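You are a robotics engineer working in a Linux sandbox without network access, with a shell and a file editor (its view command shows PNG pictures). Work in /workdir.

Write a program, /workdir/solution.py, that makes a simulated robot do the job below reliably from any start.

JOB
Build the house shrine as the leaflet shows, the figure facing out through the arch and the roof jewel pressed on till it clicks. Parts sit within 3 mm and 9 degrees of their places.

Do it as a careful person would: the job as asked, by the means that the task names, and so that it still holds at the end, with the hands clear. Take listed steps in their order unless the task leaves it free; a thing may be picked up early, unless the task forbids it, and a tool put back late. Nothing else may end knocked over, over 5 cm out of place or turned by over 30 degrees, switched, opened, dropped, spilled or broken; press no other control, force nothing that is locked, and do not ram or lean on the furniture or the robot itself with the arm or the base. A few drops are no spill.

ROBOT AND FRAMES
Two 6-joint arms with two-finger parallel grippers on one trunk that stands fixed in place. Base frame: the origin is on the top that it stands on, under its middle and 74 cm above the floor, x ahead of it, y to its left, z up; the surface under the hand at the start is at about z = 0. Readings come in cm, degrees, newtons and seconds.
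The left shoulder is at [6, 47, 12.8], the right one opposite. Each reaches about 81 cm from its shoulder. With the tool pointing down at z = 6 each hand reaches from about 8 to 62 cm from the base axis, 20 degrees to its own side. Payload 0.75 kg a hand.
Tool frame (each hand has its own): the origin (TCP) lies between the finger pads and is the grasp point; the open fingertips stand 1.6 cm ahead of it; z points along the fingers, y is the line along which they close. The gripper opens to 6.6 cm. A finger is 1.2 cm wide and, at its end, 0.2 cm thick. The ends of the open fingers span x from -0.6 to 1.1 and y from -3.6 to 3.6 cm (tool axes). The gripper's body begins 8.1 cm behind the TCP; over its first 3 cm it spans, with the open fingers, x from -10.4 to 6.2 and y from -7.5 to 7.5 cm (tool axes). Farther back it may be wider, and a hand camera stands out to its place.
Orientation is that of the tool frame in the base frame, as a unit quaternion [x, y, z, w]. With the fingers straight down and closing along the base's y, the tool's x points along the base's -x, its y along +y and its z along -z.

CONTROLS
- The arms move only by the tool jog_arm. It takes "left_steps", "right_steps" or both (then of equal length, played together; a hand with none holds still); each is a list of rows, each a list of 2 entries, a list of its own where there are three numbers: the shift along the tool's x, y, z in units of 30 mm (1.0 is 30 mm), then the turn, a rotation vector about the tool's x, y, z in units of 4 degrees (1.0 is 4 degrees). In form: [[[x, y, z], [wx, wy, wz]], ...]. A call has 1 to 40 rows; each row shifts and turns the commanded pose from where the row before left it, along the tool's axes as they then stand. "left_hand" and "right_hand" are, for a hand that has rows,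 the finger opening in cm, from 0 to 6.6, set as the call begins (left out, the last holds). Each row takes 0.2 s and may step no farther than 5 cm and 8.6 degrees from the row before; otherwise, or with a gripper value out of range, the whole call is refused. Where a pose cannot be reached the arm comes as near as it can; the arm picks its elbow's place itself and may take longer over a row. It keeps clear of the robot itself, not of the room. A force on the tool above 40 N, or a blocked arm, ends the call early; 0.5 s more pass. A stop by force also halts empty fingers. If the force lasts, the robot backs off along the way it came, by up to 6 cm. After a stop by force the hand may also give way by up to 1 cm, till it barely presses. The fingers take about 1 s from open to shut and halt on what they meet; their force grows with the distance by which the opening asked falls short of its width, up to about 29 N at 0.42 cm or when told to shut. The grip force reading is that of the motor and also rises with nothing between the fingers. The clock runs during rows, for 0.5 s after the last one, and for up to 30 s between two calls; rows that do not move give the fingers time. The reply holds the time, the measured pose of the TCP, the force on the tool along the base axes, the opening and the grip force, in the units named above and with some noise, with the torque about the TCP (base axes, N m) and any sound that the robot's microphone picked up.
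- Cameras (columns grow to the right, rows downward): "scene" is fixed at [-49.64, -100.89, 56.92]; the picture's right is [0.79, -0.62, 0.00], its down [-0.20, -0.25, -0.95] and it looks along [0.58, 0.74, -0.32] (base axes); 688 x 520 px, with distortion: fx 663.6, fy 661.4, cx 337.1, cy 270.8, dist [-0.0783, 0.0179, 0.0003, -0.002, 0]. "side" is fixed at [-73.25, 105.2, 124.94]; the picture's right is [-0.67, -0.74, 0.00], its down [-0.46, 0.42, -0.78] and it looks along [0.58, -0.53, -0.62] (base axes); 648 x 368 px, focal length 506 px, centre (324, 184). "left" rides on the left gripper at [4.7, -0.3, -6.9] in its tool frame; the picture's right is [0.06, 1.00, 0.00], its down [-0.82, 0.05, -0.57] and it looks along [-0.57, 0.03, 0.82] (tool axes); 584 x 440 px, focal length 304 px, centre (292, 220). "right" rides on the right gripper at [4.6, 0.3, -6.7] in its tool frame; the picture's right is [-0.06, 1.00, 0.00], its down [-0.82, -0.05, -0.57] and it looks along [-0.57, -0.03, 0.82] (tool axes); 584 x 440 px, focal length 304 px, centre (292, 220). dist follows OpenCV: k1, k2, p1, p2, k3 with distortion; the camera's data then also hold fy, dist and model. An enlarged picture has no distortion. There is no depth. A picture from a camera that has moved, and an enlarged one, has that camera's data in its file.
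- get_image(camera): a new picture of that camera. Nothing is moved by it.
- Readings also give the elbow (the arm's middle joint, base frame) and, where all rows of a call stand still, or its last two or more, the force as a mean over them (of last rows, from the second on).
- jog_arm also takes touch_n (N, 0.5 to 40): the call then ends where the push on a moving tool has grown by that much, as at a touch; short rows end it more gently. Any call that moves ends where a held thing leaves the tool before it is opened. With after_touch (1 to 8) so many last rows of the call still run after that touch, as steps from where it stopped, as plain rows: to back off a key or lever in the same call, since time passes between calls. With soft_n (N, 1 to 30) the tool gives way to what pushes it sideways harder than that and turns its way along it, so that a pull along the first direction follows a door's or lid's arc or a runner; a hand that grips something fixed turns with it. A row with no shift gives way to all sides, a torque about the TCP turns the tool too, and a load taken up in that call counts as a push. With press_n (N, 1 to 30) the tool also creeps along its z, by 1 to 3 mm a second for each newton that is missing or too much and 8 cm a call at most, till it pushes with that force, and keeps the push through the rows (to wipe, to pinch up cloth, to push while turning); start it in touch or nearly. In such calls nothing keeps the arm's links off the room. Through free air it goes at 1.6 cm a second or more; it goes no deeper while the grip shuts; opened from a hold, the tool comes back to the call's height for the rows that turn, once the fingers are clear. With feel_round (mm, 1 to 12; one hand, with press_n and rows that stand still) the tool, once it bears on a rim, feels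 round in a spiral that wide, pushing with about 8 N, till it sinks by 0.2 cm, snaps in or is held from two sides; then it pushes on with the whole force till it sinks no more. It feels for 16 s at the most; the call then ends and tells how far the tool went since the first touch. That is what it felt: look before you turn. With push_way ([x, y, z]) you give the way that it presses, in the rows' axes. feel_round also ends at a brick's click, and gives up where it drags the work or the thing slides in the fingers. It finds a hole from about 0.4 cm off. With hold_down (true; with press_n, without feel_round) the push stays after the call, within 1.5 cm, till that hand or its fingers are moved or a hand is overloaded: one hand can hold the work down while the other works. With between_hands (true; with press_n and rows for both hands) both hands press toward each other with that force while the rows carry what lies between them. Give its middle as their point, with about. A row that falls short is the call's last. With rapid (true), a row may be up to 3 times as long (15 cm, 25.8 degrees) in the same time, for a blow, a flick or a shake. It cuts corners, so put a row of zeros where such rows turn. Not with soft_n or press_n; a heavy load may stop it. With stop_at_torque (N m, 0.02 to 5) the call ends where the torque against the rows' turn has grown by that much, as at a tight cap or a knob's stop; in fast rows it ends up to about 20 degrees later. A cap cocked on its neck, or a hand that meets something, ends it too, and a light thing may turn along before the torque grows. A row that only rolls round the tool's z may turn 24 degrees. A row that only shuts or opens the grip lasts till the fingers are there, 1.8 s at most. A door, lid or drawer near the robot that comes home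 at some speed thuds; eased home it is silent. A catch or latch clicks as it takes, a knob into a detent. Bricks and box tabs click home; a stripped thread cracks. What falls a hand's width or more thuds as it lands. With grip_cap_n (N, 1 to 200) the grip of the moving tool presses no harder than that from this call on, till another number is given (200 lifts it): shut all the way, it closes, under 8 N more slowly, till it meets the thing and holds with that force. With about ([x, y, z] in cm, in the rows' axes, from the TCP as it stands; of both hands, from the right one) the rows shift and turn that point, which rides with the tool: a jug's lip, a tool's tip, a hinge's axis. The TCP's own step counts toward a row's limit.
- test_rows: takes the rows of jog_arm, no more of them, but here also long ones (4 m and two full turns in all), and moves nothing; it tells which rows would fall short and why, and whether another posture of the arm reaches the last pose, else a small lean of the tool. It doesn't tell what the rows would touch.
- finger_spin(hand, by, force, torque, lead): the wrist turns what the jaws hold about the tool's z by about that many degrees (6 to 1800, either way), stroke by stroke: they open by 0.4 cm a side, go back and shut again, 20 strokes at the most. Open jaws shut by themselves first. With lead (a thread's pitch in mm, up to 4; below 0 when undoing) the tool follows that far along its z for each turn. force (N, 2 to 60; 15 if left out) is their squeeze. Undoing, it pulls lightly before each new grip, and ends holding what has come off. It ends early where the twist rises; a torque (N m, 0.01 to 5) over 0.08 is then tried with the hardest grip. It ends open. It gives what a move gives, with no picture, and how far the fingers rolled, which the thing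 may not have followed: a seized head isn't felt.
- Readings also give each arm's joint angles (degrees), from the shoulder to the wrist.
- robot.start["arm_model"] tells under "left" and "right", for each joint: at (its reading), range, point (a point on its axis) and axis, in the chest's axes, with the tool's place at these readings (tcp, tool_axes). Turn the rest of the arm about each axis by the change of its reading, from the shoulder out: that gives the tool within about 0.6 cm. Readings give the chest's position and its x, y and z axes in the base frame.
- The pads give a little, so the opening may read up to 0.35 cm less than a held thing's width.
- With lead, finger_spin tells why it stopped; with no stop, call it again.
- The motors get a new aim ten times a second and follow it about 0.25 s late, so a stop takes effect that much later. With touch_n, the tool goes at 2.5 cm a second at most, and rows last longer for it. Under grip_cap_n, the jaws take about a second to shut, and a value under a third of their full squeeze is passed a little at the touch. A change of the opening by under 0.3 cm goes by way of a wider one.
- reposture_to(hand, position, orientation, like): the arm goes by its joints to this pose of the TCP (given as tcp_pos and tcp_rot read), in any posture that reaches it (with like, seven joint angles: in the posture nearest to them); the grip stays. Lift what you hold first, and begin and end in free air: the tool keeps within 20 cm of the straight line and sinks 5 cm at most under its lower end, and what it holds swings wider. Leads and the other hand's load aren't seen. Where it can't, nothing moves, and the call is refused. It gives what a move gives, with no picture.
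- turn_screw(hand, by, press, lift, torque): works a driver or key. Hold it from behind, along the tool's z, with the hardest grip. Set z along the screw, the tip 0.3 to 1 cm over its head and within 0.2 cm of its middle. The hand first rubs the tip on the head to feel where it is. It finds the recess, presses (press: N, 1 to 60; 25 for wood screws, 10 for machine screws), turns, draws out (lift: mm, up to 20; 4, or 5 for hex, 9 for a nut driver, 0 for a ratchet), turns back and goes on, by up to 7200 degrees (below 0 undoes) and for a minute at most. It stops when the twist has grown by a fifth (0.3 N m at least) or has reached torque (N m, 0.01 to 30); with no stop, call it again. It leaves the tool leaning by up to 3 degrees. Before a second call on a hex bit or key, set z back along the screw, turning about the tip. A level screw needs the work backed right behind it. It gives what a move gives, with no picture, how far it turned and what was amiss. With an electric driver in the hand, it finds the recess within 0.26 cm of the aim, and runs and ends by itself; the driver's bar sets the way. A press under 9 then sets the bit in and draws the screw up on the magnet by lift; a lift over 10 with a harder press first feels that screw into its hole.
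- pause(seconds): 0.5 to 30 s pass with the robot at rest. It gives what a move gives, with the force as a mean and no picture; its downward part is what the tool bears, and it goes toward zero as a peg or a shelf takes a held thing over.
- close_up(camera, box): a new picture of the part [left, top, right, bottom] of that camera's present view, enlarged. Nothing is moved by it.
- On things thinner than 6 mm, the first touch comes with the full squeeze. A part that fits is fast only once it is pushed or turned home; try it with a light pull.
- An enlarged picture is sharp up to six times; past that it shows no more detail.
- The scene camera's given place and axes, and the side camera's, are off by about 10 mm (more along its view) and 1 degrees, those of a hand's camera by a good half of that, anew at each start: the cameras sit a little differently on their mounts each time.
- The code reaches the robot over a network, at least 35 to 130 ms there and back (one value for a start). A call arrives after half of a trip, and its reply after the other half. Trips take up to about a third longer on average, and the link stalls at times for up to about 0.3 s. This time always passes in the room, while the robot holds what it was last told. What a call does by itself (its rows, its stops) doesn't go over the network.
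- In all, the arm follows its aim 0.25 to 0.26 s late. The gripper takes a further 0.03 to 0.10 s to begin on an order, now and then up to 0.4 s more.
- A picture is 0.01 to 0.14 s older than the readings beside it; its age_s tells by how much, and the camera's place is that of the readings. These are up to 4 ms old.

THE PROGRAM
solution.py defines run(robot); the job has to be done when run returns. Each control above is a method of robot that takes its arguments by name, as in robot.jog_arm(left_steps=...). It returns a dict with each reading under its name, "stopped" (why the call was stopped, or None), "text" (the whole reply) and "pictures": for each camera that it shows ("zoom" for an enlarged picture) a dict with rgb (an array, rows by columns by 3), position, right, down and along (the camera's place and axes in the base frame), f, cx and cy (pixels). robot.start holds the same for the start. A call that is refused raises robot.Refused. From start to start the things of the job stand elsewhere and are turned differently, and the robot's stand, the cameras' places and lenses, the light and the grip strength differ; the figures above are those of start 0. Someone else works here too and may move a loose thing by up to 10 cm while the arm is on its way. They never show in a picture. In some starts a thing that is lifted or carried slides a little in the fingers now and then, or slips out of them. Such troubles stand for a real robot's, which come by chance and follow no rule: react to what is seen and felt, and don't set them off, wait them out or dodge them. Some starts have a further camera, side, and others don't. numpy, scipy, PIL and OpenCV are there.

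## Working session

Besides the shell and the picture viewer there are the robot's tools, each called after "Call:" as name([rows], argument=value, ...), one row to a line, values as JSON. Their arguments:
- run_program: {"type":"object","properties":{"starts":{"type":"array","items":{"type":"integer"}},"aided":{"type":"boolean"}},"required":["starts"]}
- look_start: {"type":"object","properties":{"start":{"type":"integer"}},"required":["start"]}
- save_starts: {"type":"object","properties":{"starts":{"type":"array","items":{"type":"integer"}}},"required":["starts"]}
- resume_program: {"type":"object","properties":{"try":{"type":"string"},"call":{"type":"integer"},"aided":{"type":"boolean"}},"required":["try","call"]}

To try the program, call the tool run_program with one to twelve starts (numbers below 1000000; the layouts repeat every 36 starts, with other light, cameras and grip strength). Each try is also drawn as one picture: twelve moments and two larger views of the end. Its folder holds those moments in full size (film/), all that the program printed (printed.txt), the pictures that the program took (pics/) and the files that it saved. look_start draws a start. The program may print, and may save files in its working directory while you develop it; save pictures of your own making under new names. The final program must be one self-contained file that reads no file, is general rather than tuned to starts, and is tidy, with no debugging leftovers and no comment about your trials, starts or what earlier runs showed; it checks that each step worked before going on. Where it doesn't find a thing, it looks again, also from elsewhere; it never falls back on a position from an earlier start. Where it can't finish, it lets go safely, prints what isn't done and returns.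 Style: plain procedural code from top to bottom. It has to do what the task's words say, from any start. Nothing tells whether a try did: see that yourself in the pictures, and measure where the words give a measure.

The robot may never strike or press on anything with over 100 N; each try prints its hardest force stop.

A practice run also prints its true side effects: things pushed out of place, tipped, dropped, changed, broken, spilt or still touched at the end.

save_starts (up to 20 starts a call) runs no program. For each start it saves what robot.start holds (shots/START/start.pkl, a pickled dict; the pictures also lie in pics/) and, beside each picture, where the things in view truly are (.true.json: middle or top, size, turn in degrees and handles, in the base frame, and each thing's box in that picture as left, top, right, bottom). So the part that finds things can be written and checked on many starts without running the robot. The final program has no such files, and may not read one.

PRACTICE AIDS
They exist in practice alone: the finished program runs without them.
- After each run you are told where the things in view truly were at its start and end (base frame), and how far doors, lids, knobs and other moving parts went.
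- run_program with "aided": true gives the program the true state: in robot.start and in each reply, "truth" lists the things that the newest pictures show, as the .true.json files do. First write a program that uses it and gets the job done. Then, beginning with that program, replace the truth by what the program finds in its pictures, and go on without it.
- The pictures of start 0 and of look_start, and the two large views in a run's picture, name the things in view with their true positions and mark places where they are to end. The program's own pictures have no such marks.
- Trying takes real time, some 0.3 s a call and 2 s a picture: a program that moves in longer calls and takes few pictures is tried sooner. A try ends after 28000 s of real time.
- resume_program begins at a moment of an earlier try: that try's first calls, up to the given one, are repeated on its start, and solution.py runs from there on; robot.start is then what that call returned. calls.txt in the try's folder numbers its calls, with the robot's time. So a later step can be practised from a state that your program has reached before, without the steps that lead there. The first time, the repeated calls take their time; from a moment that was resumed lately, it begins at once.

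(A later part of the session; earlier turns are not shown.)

Call:
run_program(starts=[1,2,4,6])

```text
start 1: the program ran to its end; ended at 292 s after 95 calls; force stops 0; side effects: none; picture: runs/018_start1/film.png
truly, at the start (base frame, cm): shrine base middle [20.9, 1.5, 1.7], turned -65.0 degrees; lotus seat middle [41.6, -3.6, 1.3], turned 179.0 degrees; robed figure middle [35.2, -31.9, 3.7], turned 47.0 degrees; leaf halo middle [43.7, -42.3, 6.6], turned 1.0 degrees; lattice panel middle [43.5, -24.6, 6.5], turned 1.0 degrees; arch panel middle [43.6, -29.0, 6.5], turned 1.0 degrees; lattice panel middle [43.6, -33.4, 6.5], turned 1.0 degrees; plain panel middle [43.7, -37.8, 6.5], turned 1.0 degrees; grooved post middle [25.4, 36.3, 8.0], turned -108.0 degrees; grooved post middle [23.9, 31.5, 8.0], turned -108.0 degrees; grooved post middle [22.3, 26.8, 8.0], turned -108.0 degrees; grooved post middle [20.7, 22.0, 8.0], turned -108.0 degrees; ceiling board middle [43.7, 16.1, 1.2], turned -95.0 degrees; shrine roof middle [49.6, 39.5, 3.0], turned 60.0 degrees; candlestick middle [43.1, -14.8, 3.2], turned -55.0 degrees; candlestick middle [32.0, -23.4, 3.2], turned -86.0 degrees
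truly, at the end (base frame, cm): shrine base middle [20.9, 1.5, 1.7], turned -65.0 degrees; lotus seat middle [41.6, -3.6, 1.3], turned 179.0 degrees; robed figure middle [35.2, -31.9, 3.7], turned 47.0 degrees; leaf halo middle [43.7, -42.3, 6.6], turned 1.0 degrees; lattice panel middle [43.5, -24.6, 6.5], turned 1.0 degrees; arch panel middle [43.6, -29.0, 6.5], turned 1.0 degrees; lattice panel middle [43.6, -33.4, 6.5], turned 1.0 degrees; plain panel middle [43.7, -37.8, 6.5], turned 1.0 degrees; grooved post middle [25.4, 36.3, 8.0], turned -108.0 degrees; grooved post middle [23.9, 31.5, 8.0], turned -108.0 degrees; grooved post middle [22.3, 26.8, 8.0], turned -108.0 degrees; grooved post middle [20.7, 22.0, 8.0], turned -108.0 degrees; ceiling board middle [43.7, 16.1, 1.2], turned -95.0 degrees; shrine roof middle [49.6, 39.5, 3.0], turned 60.0 degrees; candlestick middle [43.1, -14.8, 3.2], turned -55.0 degrees; candlestick middle [32.0, -23.4, 3.2], turned -86.0 degrees
26
  examined roof [5.017e+01 3.916e+01 2.000e-02] 59.9 2 share 0.76 suits 0.43
ceiling peak 1.05 [44.5 15.5] 169.3 28
  examined ceiling [ 4.431e+01  1.577e+01 -4.000e-02] -5.7 2 share 0.97 suits 0.78
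figure peak 0.49 [ 35.5 -32.5] 188.1 31
  examined figure [ 35.45 -32.3   -0.15] 45.1 3 share 0.80 suits 0.39
candlestick 1 peak 0.73 [ 32.5 -24. ] 206.9 34
  examined candlestick 1 [ 32.3  -23.88  -0.05] -0.0 2 share 0.98 suits 0.65
candlestick 2 peak 0.72 [ 43. -15.] 233.8 36
  examined candlestick 2 [ 43.39 -15.29  -0.08] 0.0 2 share 0.94 suits 0.63
bowl peak 0.62 [ 15. -31.] 243.6 38
  examined bowl [ 14.77 -30.26  -0.  ] 0.0 2 share 0.62 suits 0.36
lotus peak 0.74 [42. -4.] 253.8 40
  examined lotus [41.97 -4.14 -0.11] -1.4 2 share 0.91 suits 0.53
lid peak 0.77 [ 31.5 -18.5] 265.7 42
  examined lid [ 31.5  -18.5   -0.06] 0.0 2 share 0.89 suits 0.84
jewel peak 0.70 [ 27. -43.] 280.3 44
  examined jewel [ 27.18 -42.88  -0.06] 0.0 2 share 0.95 suits 0.63
                                                                                                                                                                                                                                                                                                                                                                                                                                                                                                                                                                                                                                                                                                                                                                                                                                                                                                                                                                                                                                                                                                                                                                                                                                                                                                                                                                                                                                                                                                                                                            
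done 291.7 46 22 93.999286997

start 2: the program ran to its end; ended at 498 s after 140 calls; force stops 0; side effects: none; picture: runs/018_start2/film.png
truly, at the start (base frame, cm): shrine base middle [36.1, 2.6, 1.7], turned -85.0 degrees; lotus seat middle [20.5, -34.9, 1.3], turned 40.0 degrees; robed figure middle [15.1, -2.4, 3.7], turned -69.0 degrees; leaf halo middle [30.5, -38.0, 6.6], turned -1.0 degrees; lattice panel middle [30.9, -20.2, 6.5], turned -1.0 degrees; arch panel middle [30.8, -24.6, 6.5], turned -1.0 degrees; lattice panel middle [30.7, -29.0, 6.5], turned -1.0 degrees; plain panel middle [30.6, -33.4, 6.5], turned -1.0 degrees; grooved post middle [26.6, 32.5, 8.0], turned -79.0 degrees; grooved post middle [27.6, 27.6, 8.0], turned -79.0 degrees; grooved post middle [28.5, 22.7, 8.0], turned -79.0 degrees; grooved post middle [29.5, 17.8, 8.0], turned -79.0 degrees; ceiling board middle [43.9, 22.2, 1.2], turned -81.0 degrees; shrine roof middle [49.1, 41.4, 3.0], turned -165.0 degrees; candlestick middle [31.8, -48.9, 3.2], turned -7.0 degrees; candlestick middle [50.6, -6.8, 3.2], turned 44.0 degrees
truly, at the end (base frame, cm): shrine base middle [36.1, 2.6, 1.7], turned -85.0 degrees; lotus seat middle [20.5, -34.9, 1.3], turned 40.0 degrees; robed figure middle [15.1, -2.4, 3.7], turned -69.0 degrees; leaf halo middle [30.5, -38.0, 6.6], turned -1.0 degrees; lattice panel middle [30.9, -20.2, 6.5], turned -1.0 degrees; arch panel middle [30.8, -24.6, 6.5], turned -1.0 degrees; lattice panel middle [30.7, -29.0, 6.5], turned -1.0 degrees; plain panel middle [30.6, -33.4, 6.5], turned -1.0 degrees; grooved post middle [26.6, 32.5, 8.0], turned -79.0 degrees; grooved post middle [27.6, 27.6, 8.0], turned -79.0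 degrees; grooved post middle [28.5, 22.7, 8.0], turned -79.0 degrees; grooved post middle [29.5, 17.8, 8.0], turned -79.0 degrees; ceiling board middle [43.9, 22.2, 1.2], turned -81.0 degrees; shrine roof middle [49.1, 41.4, 3.0], turned -165.0 degrees; candlestick middle [31.8, -48.9, 3.2], turned -7.0 degrees; candlestick middle [50.6, -6.8, 3.2], turned 44.0 degrees
ned roof [ 4.695e+01  4.786e+01 -1.000e-02] 14.0 2 share 0.22 suits 0.06
roof peak 0.21 [50.  42.5] 344.6 51
  examined roof [48.67 41.65  0.07] 15.6 2 share 0.85 suits 0.36
figure peak 0.55 [14.5 -2.5] 369.0 53
  examined figure [14.66 -2.48  0.07] -69.4 3 share 0.57 suits 0.32
candlestick 1 peak 0.78 [50.  -6.5] 408.6 56
  examined candlestick 1 [50.25 -6.63 -0.06] -0.0 2 share 0.96 suits 0.59
candlestick 2 peak 0.76 [ 31.5 -49. ] 442.4 58
  examined candlestick 2 [ 3.176e+01 -4.894e+01 -2.000e-02] -0.0 2 share 0.90 suits 0.41
bowl peak 0.71 [ 24.5 -10.5] 452.8 60
  examined bowl [ 24.1  -10.75  -0.  ] -0.0 2 share 1.00 suits 0.47
lotus peak 0.79 [ 20.5 -35. ] 463.0 62
  examined lotus [ 2.042e+01 -3.499e+01  3.000e-02] 39.9 2 share 0.90 suits 0.69
lid peak 0.76 [ 33.5 -14. ] 472.6 64
  examined lid [ 33.22 -14.24  -0.06] -0.0 2 share 0.84 suits 0.60
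jewel peak 0.77 [18.5 21. ] 487.6 66
  examined jewel [18.55 20.97 -0.05] -0.0 2 share 0.93 suits 0.85
                                                                                                                                                                                                                                                                                                                                                                                                                                                                                                                                                                                                                                                                                                                                                                                                                                                                                                                                                                                                                                                                                                                                                                                                                                                                                                                                                                                                                                                                                                                                                            
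done 497.9 68 22 191.708107372

start 4: the program ran to its end; ended at 306 s after 96 calls; force stops 0; side effects: none; picture: runs/018_start4/film.png
truly, at the start (base frame, cm): shrine base middle [36.1, 11.2, 1.7], turned -88.0 degrees; lotus seat middle [13.5, 11.7, 1.3], turned -111.0 degrees; robed figure middle [38.0, -1.7, 3.7], turned 22.0 degrees; leaf halo middle [41.7, -31.8, 6.6], turned 19.0 degrees; lattice panel middle [36.0, -15.0, 6.5], turned 19.0 degrees; arch panel middle [37.4, -19.2, 6.5], turned 19.0 degrees; lattice panel middle [38.8, -23.3, 6.5], turned 19.0 degrees; plain panel middle [40.3, -27.5, 6.5], turned 19.0 degrees; grooved post middle [19.2, 47.0, 8.0], turned -96.0 degrees; grooved post middle [18.6, 42.1, 8.0], turned -96.0 degrees; grooved post middle [18.1, 37.1, 8.0], turned -96.0 degrees; grooved post middle [17.5, 32.1, 8.0], turned -96.0 degrees; ceiling board middle [31.8, 30.9, 1.2], turned -92.0 degrees; shrine roof middle [34.8, 51.5, 3.0], turned 93.0 degrees; candlestick middle [15.9, -4.1, 3.2], turned -66.0 degrees; candlestick middle [6.6, -9.8, 3.2], turned -98.0 degrees
truly, at the end (base frame, cm): shrine base middle [36.1, 11.2, 1.7], turned -88.0 degrees; lotus seat middle [13.5, 11.7, 1.3], turned -111.0 degrees; robed figure middle [38.0, -1.7, 3.7], turned 22.0 degrees; leaf halo middle [41.7, -31.8, 6.6], turned 19.0 degrees; lattice panel middle [36.0, -15.0, 6.5], turned 19.0 degrees; arch panel middle [37.4, -19.2, 6.5], turned 19.0 degrees; lattice panel middle [38.8, -23.3, 6.5], turned 19.0 degrees; plain panel middle [40.3, -27.5, 6.5], turned 19.0 degrees; grooved post middle [19.2, 47.0, 8.0], turned -96.0 degrees; grooved post middle [18.6, 42.1, 8.0], turned -96.0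 degrees; grooved post middle [18.1, 37.1, 8.0], turned -96.0 degrees; grooved post middle [17.5, 32.1, 8.0], turned -96.0 degrees; ceiling board middle [31.8, 30.9, 1.2], turned -92.0 degrees; shrine roof middle [34.8, 51.5, 3.0], turned 93.0 degrees; candlestick middle [15.9, -4.1, 3.2], turned -66.0 degrees; candlestick middle [6.6, -9.8, 3.2], turned -98.0 degrees
.30 [35. 51.] 148.5 25
  examined roof [35.07 51.59  0.06] 3.0 2 share 0.82 suits 0.54
ceiling peak 1.05 [32. 31.] 164.2 27
  examined ceiling [ 3.194e+01  3.092e+01 -1.000e-02] -2.2 2 share 0.93 suits 0.82
figure peak 0.63 [38. -2.] 184.8 31
  examined figure [ 3.807e+01 -1.660e+00 -1.000e-02] 20.8 3 share 0.76 suits 0.43
candlestick 1 peak 0.80 [16. -4.] 205.2 34
  examined candlestick 1 [15.98 -4.01 -0.03] -0.0 2 share 0.96 suits 0.51
candlestick 2 peak 0.67 [ 7.  -9.5] 232.3 36
  examined candlestick 2 [ 6.64 -9.67 -0.03] 0.0 2 share 0.97 suits 0.61
bowl peak 0.59 [ 20. -13.] 243.0 38
  examined bowl [ 19.98 -13.29  -0.06] -0.0 2 share 0.61 suits 0.35
lotus peak 0.71 [13.5 12. ] 252.3 40
  examined lotus [13.54 11.83  0.05] 69.6 2 share 0.92 suits 0.70
lid peak 0.74 [24.5 -2.5] 263.5 42
  examined lid [24.33 -2.81 -0.06] -0.0 2 share 0.92 suits 0.86
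jewel peak 0.72 [16.5  2.5] 276.6 44
  examined jewel [16.64  2.5  -0.02] 0.0 2 share 0.94 suits 0.78
                                                                                                                                                                                                                                                                                                                                                                                                                                                                                                                                                                                                                                                                                                                                                                                                                                                                                                                                                                                                                                                                                                                                                                                                                                                                                                                                                                                                                                                                                                                                                            
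done 306.1 46 22 102.200803236

start 6: the program ran to its end; ended at 335 s after 109 calls; force stops 0; side effects: none; picture: runs/018_start6/film.png
truly, at the start (base frame, cm): shrine base middle [34.5, -1.8, 1.7], turned -98.0 degrees; lotus seat middle [16.7, 1.3, 1.3], turned -63.0 degrees; robed figure middle [46.3, -16.4, 3.7], turned 71.0 degrees; leaf halo middle [33.3, -42.6, 6.6], turned 7.0 degrees; lattice panel middle [31.1, -24.9, 6.5], turned 7.0 degrees; arch panel middle [31.6, -29.3, 6.5], turned 7.0 degrees; lattice panel middle [32.2, -33.7, 6.5], turned 7.0 degrees; plain panel middle [32.7, -38.0, 6.5], turned 7.0 degrees; grooved post middle [28.5, 32.9, 8.0], turned -98.0 degrees; grooved post middle [27.8, 28.0, 8.0], turned -98.0 degrees; grooved post middle [27.0, 23.0, 8.0], turned -98.0 degrees; grooved post middle [26.3, 18.1, 8.0], turned -98.0 degrees; ceiling board middle [44.4, 16.3, 1.2], turned -92.0 degrees; shrine roof middle [46.5, 37.8, 3.0], turned -72.0 degrees; candlestick middle [44.2, -40.8, 3.2], turned -153.0 degrees; candlestick middle [17.3, -13.4, 3.2], turned -91.0 degrees
truly, at the end (base frame, cm): shrine base middle [34.5, -1.8, 1.7], turned -98.0 degrees; lotus seat middle [16.7, 1.3, 1.3], turned -63.0 degrees; robed figure middle [46.3, -16.4, 3.7], turned 71.0 degrees; leaf halo middle [33.3, -42.6, 6.6], turned 7.0 degrees; lattice panel middle [31.1, -24.9, 6.5], turned 7.0 degrees; arch panel middle [31.6, -29.3, 6.5], turned 7.0 degrees; lattice panel middle [32.2, -33.7, 6.5], turned 7.0 degrees; plain panel middle [32.7, -38.0, 6.5], turned 7.0 degrees; grooved post middle [28.5, 32.9, 8.0], turned -98.0 degrees; grooved post middle [27.8, 28.0, 8.0], turned -98.0 degrees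; grooved post middle [27.0, 23.0, 8.0], turned -98.0 degrees; grooved post middle [26.3, 18.1, 8.0], turned -98.0 degrees; ceiling board middle [44.4, 16.3, 1.2], turned -92.0 degrees; shrine roof middle [46.5, 37.8, 3.0], turned -72.0 degrees; candlestick middle [44.2, -40.8, 3.2], turned -153.0 degrees; candlestick middle [17.3, -13.4, 3.2], turned -91.0 degrees
02] 9.0 2 share 0.30 suits 0.14
roof peak 0.21 [45.  37.5] 204.7 36
  examined roof [4.639e+01 3.833e+01 3.000e-02] 18.7 2 share 0.82 suits 0.32
figure peak 0.66 [ 46.5 -16. ] 220.0 38
  examined figure [ 4.676e+01 -1.588e+01  1.000e-02] 70.0 3 share 0.82 suits 0.48
candlestick 1 peak 0.85 [ 44.5 -40.5] 245.8 41
  examined candlestick 1 [ 44.62 -40.35   0.06] -0.0 2 share 0.73 suits 0.65
candlestick 2 peak 0.81 [ 17.5 -13. ] 277.9 43
  examined candlestick 2 [ 1.758e+01 -1.313e+01 -1.000e-02] -0.0 2 share 0.98 suits 0.54
bowl peak 0.61 [ 12.5 -22. ] 289.6 45
  examined bowl [ 12.18 -21.97  -0.05] 0.0 2 share 0.96 suits 0.53
lotus peak 0.74 [17.   1.5] 298.7 47
  examined lotus [16.98  1.55  0.03] 29.5 2 share 0.88 suits 0.64
lid peak 0.77 [ 39. -18.] 310.7 49
  examined lid [ 3.914e+01 -1.808e+01 -1.000e-02] 0.0 2 share 0.91 suits 0.79
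jewel peak 0.45 [ 10.  -33.5] 324.8 51
  examined jewel [ 1.055e+01 -3.348e+01 -3.000e-02] -0.0 2 share 1.00 suits 0.67
                                                                                                                                                                                                                                                                                                                                                                                                                                                                                                                                                                                                                                                                                                                                                                                                                                                                                                                                                                                                                                                                                                                                                                                                                                                                                                                                                                                                                                                                                                                                                            
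done 335.1 53 22 121.133143899
```

```bash
cd /workdir; ls; wc src/*.py; cat build.sh
```

```text
__pycache__
build.sh
dev.py
exp
mont.py
pics
runs
shots
show.py
solution.py
src
src_old
start0
t.py
tools_truth.py
  126   523  3894 src/a_geom.py
   67   388  2565 src/b_kin.py
  285  1978 14844 src/c_vision.py
   88   963  6203 src/d_models.py
  136   724  5995 src/e_arm.py
  205  1346  9598 src/f_plan.py
  215  1469 11353 src/g_find.py
  102   602  4899 src/h_learn.py
   77   620  4073 src/i_grip.py
 1301  8613 63424 total
#!/bin/bash
cd /workdir; cat src/*.py $@ > solution.py; python -m py_compile solution.py && wc -l solution.py
```

```bash
cd /workdir; cat src/a_geom.py src/b_kin.py src/c_vision.py
```

```text
from itertools import product

import cv2
import numpy as np
from scipy.linalg import block_diag
from scipy.sparse.csgraph import dijkstra
from scipy.spatial import ConvexHull
from scipy.spatial.distance import cdist
from scipy.spatial.transform import Rotation


# ---------------------------------------------------------------- poses (4x4, cm)

def pose(p=(0, 0, 0), R=None):
    T = np.eye(4)
    T[:3, 3] = p
    if R is not None:
        T[:3, :3] = R
    return T


def rot(axis, degrees):
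    return Rotation.from_euler(axis, degrees, degrees=True).as_matrix()


def from_vec(v):
    return cv2.Rodrigues(np.asarray(v, float))[0]


def to_vec(R):
    return Rotation.from_matrix(R).as_rotvec()


def flat(x, y, z=0.0, yaw=0.0):
    return pose((x, y, z), rot('z', yaw))


def inv(T):
    return pose(-T[:3, :3].T @ T[:3, 3], T[:3, :3].T)


def apply(T, points):
    return np.asarray(points, float) @ T[:3, :3].T + T[:3, 3]


def nudge(T, step):
    """The pose shifted by step[:3] and turned about its origin by step[3:] (outer axes)."""
    return pose(T[:3, 3] + step[:3], from_vec(step[3:]) @ T[:3, :3])


def moved(T, shift):
    return pose(T[:3, 3] + shift, T[:3, :3])


def raised(T, height):
    return moved(T, (0, 0, height))


def between(A, B):
    """The step that nudges A onto B."""
    return np.r_[B[:3, 3] - A[:3, 3], to_vec(B[:3, :3] @ A[:3, :3].T)]


def yaw_of(T):
    return np.degrees(np.arctan2(T[1, 0] - T[0, 1], T[0, 0] + T[1, 1]))


def lean_of(T):
    return np.degrees(np.arccos(np.clip(T[2, 2], -1, 1)))


def wrap(degrees, period=360.0):
    return (degrees + period / 2) % period - period / 2


def unit(v):
    v = np.asarray(v, float)
    return v / (np.linalg.norm(v, axis=-1, keepdims=True) + 1e-12)


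def norm(v):
    return float(np.linalg.norm(v))


# ---------------------------------------------------------------- convex solids

def solid(points, stuff, creases=True):
    """A convex piece of one material: its planes, and its edges with the faces beside them."""
    points = np.asarray(points, float)
    hull = ConvexHull(points)
    planes, face = np.unique(np.round(hull.equations, 5) + 0.0, axis=0, return_inverse=True)
    face = face.ravel()
    edges = []
    for i, triangle in enumerate(hull.simplices):
        for k, j in enumerate(hull.neighbors[i]):
            if i < j and planes[face[i], :3] @ planes[face[j], :3] < 0.9999:
                edges.append((triangle[(k + 1) % 3], triangle[(k + 2) % 3], face[i], face[j]))
    edges = np.array(edges)
    bend = np.sum(planes[edges[:, 2], :3] * planes[edges[:, 3], :3], axis=1)
    return dict(points=points, planes=planes, edges=edges, stuff=stuff, sharp=(bend < 0.6) & creases, round=False)


def stack(levels, stuff, x=0.0, y=0.0, creases=True):
    """A rectangular piece from its (half width, half depth, height) levels."""
    return solid([(x + i * a, y + j * b, z) for a, b, z in levels for i in (-1, 1) for j in (-1, 1)], stuff, creases)


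def box(a, b, z0, z1, stuff, x=0.0, y=0.0, creases=True):
    return stack([(a, b, z0), (a, b, z1)], stuff, x, y, creases)


def turned(profile, stuff, x=0.0, y=0.0, squash=1.0, creases=False):
    """A round piece from its (radius, height) profile."""
    angles = np.arange(24) * np.pi / 12
    points = [(x + r * np.cos(a), y + squash * r * np.sin(a), z) for r, z in profile for a in angles]
    return dict(solid(points, stuff, creases), round=(x, y, squash) == (0, 0, 1))


def sheet(outline, half, stuff, creases=True):
    """A plate in the x-z plane from the right half of its outline."""
    return solid([(i * x, j * half, z) for x, z in outline for i in (-1, 1) for j in (-1, 1)], stuff, creases)


def joined(parts):
    """One model from several, each with its pose."""
    return [dict(piece, points=apply(T, piece['points']), planes=piece['planes'] @ inv(T), round=False) for model, T in parts for piece in model]


# ---------------------------------------------------------------- arm kinematics (degrees)

SIDE = dict(left=1.0, right=-1.0)
SHOULDER = {h: np.array([6.0, 47.0 * s, 12.8]) for h, s in SIDE.items()}
UPPER, CRANK, FORE, HAND = 30.0, 5.955, 30.0, 19.98
JOINTS = [0, 1, 3, 4, 5, 6]
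LOWEST = np.array([-170, -95, 26, -170, 12, -171.0])
HIGHEST = np.array([170, 66, 165, 170, 122, 171.0])


def turn_y(a):
    c, s = np.cos(a), np.sin(a)
    return np.array([[c, 0, s], [0, 1, 0], [-s, 0, c]])


def turn_z(a):
    c, s = np.cos(a), np.sin(a)
    return np.array([[c, -s, 0], [s, c, 0], [0, 0, 1]])


def chain(h, q):
    """The tool's pose, and each joint's axis and a point on it."""
    a, sign = np.radians(q), -SIDE[h]
    R0 = turn_z(sign * a[0])
    R1 = R0 @ turn_y(a[1])
    R2 = R1 @ turn_y(a[2])
    R3 = R2 @ turn_z(sign * a[3])
    R4 = R3 @ turn_y(a[4])
    elbow = SHOULDER[h] + R1 @ (CRANK, 0, UPPER)
    wrist = elbow + R2[:, 2] * FORE
    axes = np.array([sign * R0[:, 2], R0[:, 1], R0[:, 1], sign * R2[:, 2], R3[:, 1], sign * R4[:, 2]])
    points = np.array([SHOULDER[h], SHOULDER[h], elbow, wrist, wrist, wrist])
    return pose(wrist + R4[:, 2] * HAND, R4 @ turn_z(sign * a[5])), axes, points


def forward(h, q):
    return chain(h, q)[0]


def jacobian(h, q):
    """The tool's shift (cm) and turn (radians) for one degree of each joint."""
    T, axes, points = chain(h, q)
    return np.radians(np.vstack([np.cross(axes, T[:3, 3] - points).T, axes.T]))


def inverse(h, T):
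    """Joint angles for a tool pose; the elbow comes out straight where the pose is too far."""
    w, sign = T[:3, 3] - HAND * T[:3, 2] - SHOULDER[h], -SIDE[h]
    upper = np.hypot(UPPER, CRANK)
    bend = np.arccos(np.clip((w @ w - upper ** 2 - FORE ** 2) / (2 * upper * FORE), -1, 1))
    lift = np.arctan2(np.hypot(w[0], w[1]), w[2]) - np.arctan2(FORE * np.sin(bend), upper + FORE * np.cos(bend))
    waist, crank = np.arctan2(w[1], w[0]), np.arctan2(CRANK, UPPER)
    R = (turn_z(waist) @ turn_y(lift + bend)).T @ T[:3, :3]
    return np.degrees([sign * waist, lift - crank, bend + crank, sign * np.arctan2(R[1, 2], R[0, 2]),
                       np.arccos(np.clip(R[2, 2], -1, 1)), sign * np.arctan2(R[2, 1], -R[2, 0])])


def slack(q):
    """Degrees to the nearest end of the joint ranges that the program uses."""
    return float(np.min(np.minimum(q - LOWEST, HIGHEST - q)))


def aim(yaw, tilt=0.0):
    """Fingers down, the camera facing yaw; tilt swings the fingertips that way."""
    return turn_z(np.radians(yaw)) @ turn_y(np.radians(180.0 - tilt))


# ---------------------------------------------------------------- fitting models to pictures

COLOURS = dict(table=(125, 122, 116), red=(175, 55, 45), pit=(95, 25, 22), gold=(200, 150, 45), tan=(175, 145, 95),
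               brown=(52, 40, 38), robe=(120, 52, 32), slate=(58, 58, 62), black=(32, 30, 30), paper=(200, 196, 190))
STUFFS = list(COLOURS)
KINDS = np.array([3, 0, 0, 1, 1, 2, 0, 2, 2, 3])
OPPONENT = np.array([[0.25, 0.25, 0.25], [1.0, -1.0, 0.0], [0.4, 0.4, -0.8]], np.float32)
SHADES = np.array([COLOURS[s] for s in STUFFS]) @ OPPONENT.T
RECENT = []


def project(view, points):
    c = (np.asarray(points, float) - view['T'][:3, 3]) @ view['T'][:3, :3]
    return c[..., :2] / np.maximum(c[..., 2:], 0.3) * view['f'] + view['c']


def rays(view, pixels):
    d = (np.asarray(pixels, float) - view['c']) / view['f']
    return np.concatenate([d, np.ones(d.shape[:-1] + (1,))], -1) @ view['T'][:3, :3].T


def on_level(view, pixels, z):
    d = rays(view, pixels)
    return view['T'][:3, 3] + d * (z - view['T'][2, 3]) / np.minimum(d[..., 2:], -1e-3)


def cast(view, pixels, scene):
    """What each pixel shows of the scene, a list of (model, pose): depth, entry, material, normal."""
    d = rays(view, pixels)
    depth, owner = np.full(len(d), 1e3), np.full(len(d), -1)
    stuff, normal = np.zeros(len(d), int), np.zeros((len(d), 3))
    for n, (model, T) in enumerate(scene):
        eye = apply(inv(T), view['T'][:3, 3])
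        for piece in model:
            uv = project(view, apply(T, piece['points']))
            near = np.flatnonzero(np.all((pixels >= uv.min(0)) & (pixels <= uv.max(0)), axis=1))
            if not len(near):
                continue
            N = piece['planes'][:, :3]
            rate = d[near] @ T[:3, :3] @ N.T
            t = -(N @ eye + piece['planes'][:, 3]) / np.where(np.abs(rate) < 1e-9, 1e-9, rate)
            entry = np.where(rate < 0, t, -1e9)
            first = entry.max(1)
            hit = (first < np.where(rate >= 0, t, 1e9).min(1)) & (first > 0) & (first < depth[near])
            i = near[hit]
            depth[i], owner[i], stuff[i] = first[hit], n, STUFFS.index(piece['stuff'])
            normal[i] = N[entry.argmax(1)[hit]] @ T[:3, :3].T
    return depth, owner, stuff, normal


def outline(view, model, T, others=(), spacing=5.0):
    """Points along the model's visible edges, with their picture normals and the colour step expected there."""
    eye = apply(inv(T), view['T'][:3, 3])
    ends, source = [], []
    for n, piece in enumerate(model):
        front = piece['planes'][:, :3] @ eye + piece['planes'][:, 3] > 0
        e = piece['edges']
        e = e[(front[e[:, 2]] != front[e[:, 3]]) | (front[e[:, 2]] & piece['sharp'])]
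        ends.append(piece['points'][e[:, :2]])
        source.append(np.c_[np.full(len(e), n), e[:, :2]])
    ends, source = np.concatenate(ends), np.concatenate(source)
    uv = project(view, apply(T, ends))
    length = np.linalg.norm(uv[:, 1] - uv[:, 0], axis=1)
    count = np.diff(np.r_[0, np.round(np.cumsum(np.minimum(length, 1500) / spacing))]).astype(int)
    edge = np.repeat(np.arange(len(ends)), count)
    t = (np.arange(len(edge)) - np.repeat(np.cumsum(count) - count, count) + 0.5) / count[edge]
    points = ends[edge, 0] + t[:, None] * (ends[edge, 1] - ends[edge, 0])
    across = unit(uv[edge, 1] - uv[edge, 0])[:, ::-1] * (1, -1)
    world = apply(T, points)
    at = project(view, world)
    far = (world - view['T'][:3, 3]) @ view['T'][:3, 2]
    keep = np.flatnonzero(np.all((at > 4) & (at < np.array(view['img'].shape[1::-1]) - 5), axis=1) & (far > 1))
    points, across, at, far, edge, t = (a[keep] for a in (points, across, at, far, edge, t))
    scene = [(model, T)] + list(others)
    depth, owner, stuff, normal = (a.reshape((4, len(at)) + a.shape[1:]) for a in cast(
        view, np.concatenate([at + k * across for k in (-0.4, 0.4, -3, 3)]), scene))
    hidden = (depth[:2] < far - 0.25).any(0) | ((owner > 0) & (depth < far - 0.25)).any(0)
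    own = ((owner[:2] == 0) & (np.abs(depth[:2] - far) < 0.6)).any(0)
    differs = (stuff[0] != stuff[1]) | (np.sum(normal[0] * normal[1], axis=1) < 0.7)
    keep = ~hidden & own & differs
    step, kinds = SHADES[stuff[1]] - SHADES[stuff[0]], KINDS[stuff[:2].T]
    round_ = np.array([piece['round'] for piece in model])[source[edge, 0]]
    return dict(points=points[keep], across=across[keep], step=step[keep], kinds=kinds[keep], round=round_[keep], source=source[edge][keep], t=t[keep])


def cached(view, key, make):
    """A picture derived from the view; the latest few are kept."""
    if key not in view['layers']:
        view['layers'][key] = make()
        RECENT.append((view['layers'], key))
        if len(RECENT) > 14:
            layers, old = RECENT.pop(0)
            layers.pop(old, None)
    return view['layers'][key]


def layer(view, blur):
    """The picture in opponent colours, smoothed."""
    return cached(view, blur, lambda: cv2.GaussianBlur(view['img'].astype(np.float32) @ OPPONENT.T, (0, 0), blur))


def sample(image, pixels):
    pixels = (pixels - 0.5).astype(np.float32)
    return cv2.remap(image, pixels[..., 0], pixels[..., 1], cv2.INTER_LINEAR, borderMode=cv2.BORDER_REPLICATE)


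def edge_strength(view, marks, at, reach):
    """How much each place along each normal looks like the expected edge, from 0 to 1."""
    stride = max(0.5, reach / 16)
    offsets = np.arange(-reach - stride, reach + 1.5 * stride, stride)
    line = at[:, None] + offsets[None, :, None] * marks['across'][:, None]
    image = layer(view, 0.8 if stride < 1 else 1.5)
    side = marks['across'][:, None, ::-1] * (1.5, -1.5)
    profile = (sample(image, line) + sample(image, line + side) + sample(image, line - side)) / 3
    slope = (profile[:, 2:] - profile[:, :-2]) / (2 * stride) / (profile[:, :, 0].mean(1) + 25)[:, None, None]
    known = np.linalg.norm(marks['step'], axis=1) > 1
    size = np.linalg.norm(slope, axis=2)
    agree = np.einsum('nsk,nk->ns', slope, unit(marks['step'])) / (size + 1e-6)
    raw = size * np.where(known[:, None], np.clip(0.25 + 1.25 * agree, 0.1, 1), 0.7)
    return offsets[1:-1], raw


def match(view, marks, T, reach):
    """For each mark, the offset of the likeliest edge within reach, and a weight."""
    at = project(view, apply(T, marks['points']))
    offsets, raw = edge_strength(view, marks, at, reach)
    peak = np.zeros(raw.shape, bool)
    peak[:, 1:-1] = (raw[:, 1:-1] >= raw[:, :-2]) & (raw[:, 1:-1] > raw[:, 2:])
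    score = peak * raw / (raw + 0.05) * np.exp(-0.5 * (offsets / (0.8 * reach)) ** 2)
    i, k = np.arange(len(at)), np.clip(score.argmax(1), 1, len(offsets) - 2)
    a, b, c = raw[i, k - 1], raw[i, k], raw[i, k + 1]
    offset = offsets[k] + np.clip(0.5 * (a - c) / np.minimum(a - 2 * b + c, -1e-9), -1, 1) * (offsets[1] - offsets[0])
    weight = peak[i, k] * np.clip((b - 0.008) / 0.03, 0, 1)
    return at + offset[:, None] * marks['across'], weight


def pixel_rates(view, points, across, centre):
    """How far points move along their picture normals for a shift of their body and a turn about centre."""
    R = view['T'][:3, :3]
    c = (points - view['T'][:3, 3]) @ R
    g = np.c_[across, -np.sum(across * c[:, :2], axis=1) / c[:, 2]] * (view['f'] / c[:, 2:]) @ R.T
    return np.c_[g, np.cross(points - centre, g)]


def spread(shift, turn, axes=np.eye(3), lever=(0, 0, 0)):
    """The covariance of a pose known to so many cm and degrees, along and about axes that lie at lever from its origin."""
    A = np.kron(np.eye(2), axes)
    A[:3, 3:] = np.cross(lever, axes.T).T
    return A @ np.diag(np.r_[np.broadcast_to(shift, 3), np.radians(np.broadcast_to(turn, 3))] ** 2) @ A.T


def body(model, T, doubt):
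    """A model to be fitted, with the guess at its pose and that guess's covariance."""
    return dict(model=model, T=T, guess=T, doubt=doubt, share=0.0)


def scenery(bodies, but=None):
    return [(b['model'], b['T']) for b in bodies if b is not but]


def move_view(view, M):
    view['T'], view['hand'] = M @ view['T'], [(model, M @ T) for model, T in view['hand']]


def fit(views, bodies, others=(), pivot=None, reaches=(6, 4, 3, 2.5)):
    """Refine the bodies' poses on the edges of the views; with a pivot, the cameras give a little about it.
    Each body is told the share of its edges that was found. Gives the covariance of all poses."""
    count = len(bodies) + len(views) * (pivot is not None)
    cameras = [body(None, pose(pivot), spread(0.15, 0.35)) for _ in range(count - len(bodies))]
    prior = block_diag(*[np.linalg.inv(b['doubt']) for b in bodies + cameras])
    for reach in reaches:
        found = []
        for (i, b), (j, view) in product(enumerate(bodies), enumerate(views)):
            marks = outline(view, b['model'], b['T'], scenery(bodies, b) + list(others) + view['hand'])
            if len(marks['t']) > 5:
                found.append((i, j, marks) + match(view, marks, b['T'], reach))
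        for _ in range(4):
            H, g = prior.copy(), prior @ np.concatenate([between(b['T'], b['guess']) for b in bodies + cameras])
            tally = np.zeros((len(bodies), len(views), 2))
            for i, j, marks, target, weight in found:
                points = apply(bodies[i]['T'], marks['points'])
                miss = np.sum((target - project(views[j], points)) * marks['across'], axis=1)
                J = np.zeros((len(miss), count, 6))
                J[:, i] = pixel_rates(views[j], points, marks['across'], bodies[i]['T'][:3, 3])
                axis = bodies[i]['T'][:3, 2]
                J[:, i, 3:] -= np.outer(marks['round'] * (J[:, i, 3:] @ axis), axis)
                if cameras:
                    J[:, len(bodies) + j] = -pixel_rates(views[j], points, marks['across'], pivot)
                J, w = J.reshape(len(miss), -1), weight / (1 + (miss / (0.3 * reach)) ** 2) ** 2 / (1.0 + 0.02 * len(miss))
                H, g = H + J.T @ (J * w[:, None]), g + J.T @ (w * miss)
                tally[i, j] = np.sum(weight * (np.abs(miss) < 1.5)), len(miss)
            for n, (b, step) in enumerate(zip(bodies + cameras, np.linalg.solve(H, g).reshape(-1, 6))):
                b['T'], before = nudge(b['T'], step), b['T']
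                if n >= len(bodies):
                    move_view(views[n - len(bodies)], b['T'] @ inv(before))
    for b, counts in zip(bodies, tally):
        b['share'], b['counts'] = counts[:, 0].sum() / max(counts[:, 1].sum(), 10), counts
    return np.linalg.inv(H)


def ramp(x, low, high):
    return np.clip((x - low) / (high - low), 0, 1)


def sharp_tints(view):
    r, g, b = cv2.split(cv2.GaussianBlur(view['img'].astype(np.float32), (0, 0), 0.7) / view['white'])
    warm, sunny = (r - g) / (r + g + 0.25), (g - b) / (g + b + 0.25)
    lit = ramp(r, 0.36, 0.5)
    red = ramp(warm, 0.08, 0.16) * ramp(warm - 0.8 * sunny, -0.02, 0.04) * lit
    yellow = ramp(sunny, 0.05, 0.11) * (lit - red)
    dark = ramp(-(r + g + b) / 3, -0.66, -0.46) * (1 - red - yellow)
    return cv2.merge([red, yellow, dark, ramp(b, 0.9, 1.6)])


def tints(view, blur):
    """How reddish, yellowish, dark and bright each pixel is."""
    return cached(view, ('tints', blur), lambda: cv2.GaussianBlur(cached(view, 'tints', lambda: sharp_tints(view)), (0, 0), blur))


def agreement(view, marks, T, steps, width):
    """For each step of the pose, how well the tints on both sides of the outline suit the model."""
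    use = np.flatnonzero(marks['kinds'][:, 0] != marks['kinds'][:, 1])
    use = use[::1 + len(use) // 140]
    if not len(use):
        return np.zeros(len(steps))
    arms = marks['points'][use] @ T[:3, :3].T
    turns = Rotation.from_rotvec(steps[:, 3:]).as_matrix()
    at = project(view, arms @ turns.transpose(0, 2, 1) + (T[:3, 3] + steps[:, :3])[:, None])
    image, across = tints(view, round(width * 0.5, 1)), marks['across'][use] * width
    wanted = np.eye(4)[marks['kinds'][use]] * (1, 1, 1, 0)
    change = sample(image, at + across) - sample(image, at - across)
    inside = np.all((at > 0) & (at < view['img'].shape[1::-1]), axis=2)
    wanted = wanted[:, 1] - wanted[:, 0]
    return np.mean(inside * np.einsum('hnk,nk->hn', change, wanted) / np.abs(wanted).sum(1), axis=1)


def search(views, b, others=(), widths=(6, 4, 2.5, 2)):
    """Move a body to the pose near its guess whose outline best suits the tints."""
    dice = np.random.default_rng(0)
    root, prior = np.linalg.cholesky(b['doubt']).T, np.linalg.inv(b['doubt'])
    steps = dice.normal(size=(2500, 6)) @ root * 1.2
    for n, width in enumerate(widths):
        T, here = b['T'], between(b['guess'], b['T'])
        score = np.mean([agreement(v, outline(v, b['model'], T, list(others) + v['hand']), T, steps - here, width)
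                         for v in views], axis=0)
        order = np.argsort(0.004 * np.sum(steps @ prior * steps, axis=1) - score)[:20]
        b['T'], b['suits'], elite = nudge(b['guess'], steps[order[0]]), score[order[0]], steps[order]
        steps = np.r_[elite, np.repeat(elite, 40, axis=0) + dice.normal(size=(800, 6)) @ root * 0.35 * 0.55 ** n]


def locate(views, model, guess, doubt, others=()):
    """Search for a model near a guess, then fit it. Gives the body."""
    b = dict(body(model, guess, doubt), views=[dict(view) for view in views])
    search(views, b, others)
    fit(b['views'], [b], others, b['T'][:3, 3] if len(views) > 1 else None)
    return b


def likeness(view, model, T, others):
    """How well a posed model explains the edges and the tints of a picture."""
    scene, size = list(others) + view['hand'], np.array(view['img'].shape[1::-1])
    marks = outline(view, model, T, scene, 3)
    if len(marks['t']) < 6:
        return 0.0
    at = project(view, apply(T, marks['points']))
    edges = edge_strength(view, marks, at, 1.5)[1].max(1)
    pixels = np.stack(np.meshgrid(*np.linspace(*np.clip([at.min(0) - 6, at.max(0) + 6], 1, size - 1), 32).T), -1)
    _, owner, stuff, _ = cast(view, pixels.reshape(-1, 2), [(model, T)] + scene)
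    wrong = np.abs(sample(tints(view, 1.0), pixels).reshape(-1, 4) - np.eye(4)[KINDS[stuff]]) @ (2, 4, 0, 0)
    return np.mean(edges / (edges + 0.03)) - np.mean(wrong * (owner == 0))


def recognise(views, model, guess, doubt, yaws, others=()):
    """Locate a model at each of several turns about its own axis; gives the likeliest body."""
    first = locate(views, model, guess, doubt, others)
    if len(yaws) == 1:
        return first
    doubt = spread(np.minimum(np.sqrt(np.diag(doubt)[:3]), 0.25), (0.3, 0.3, 5))
    found = [locate(views, model, first['T'] @ flat(0, 0, 0, yaw), doubt, others) for yaw in yaws]
    best = max(found, key=lambda b: sum(likeness(view, model, b['T'], others) for view in b['views']))
    best['guess'] = best['T']
    fit(best['views'], [best], others, best['T'][:3, 3] if len(views) > 1 else None, (4, 4, 3, 2.5))
    return best
```

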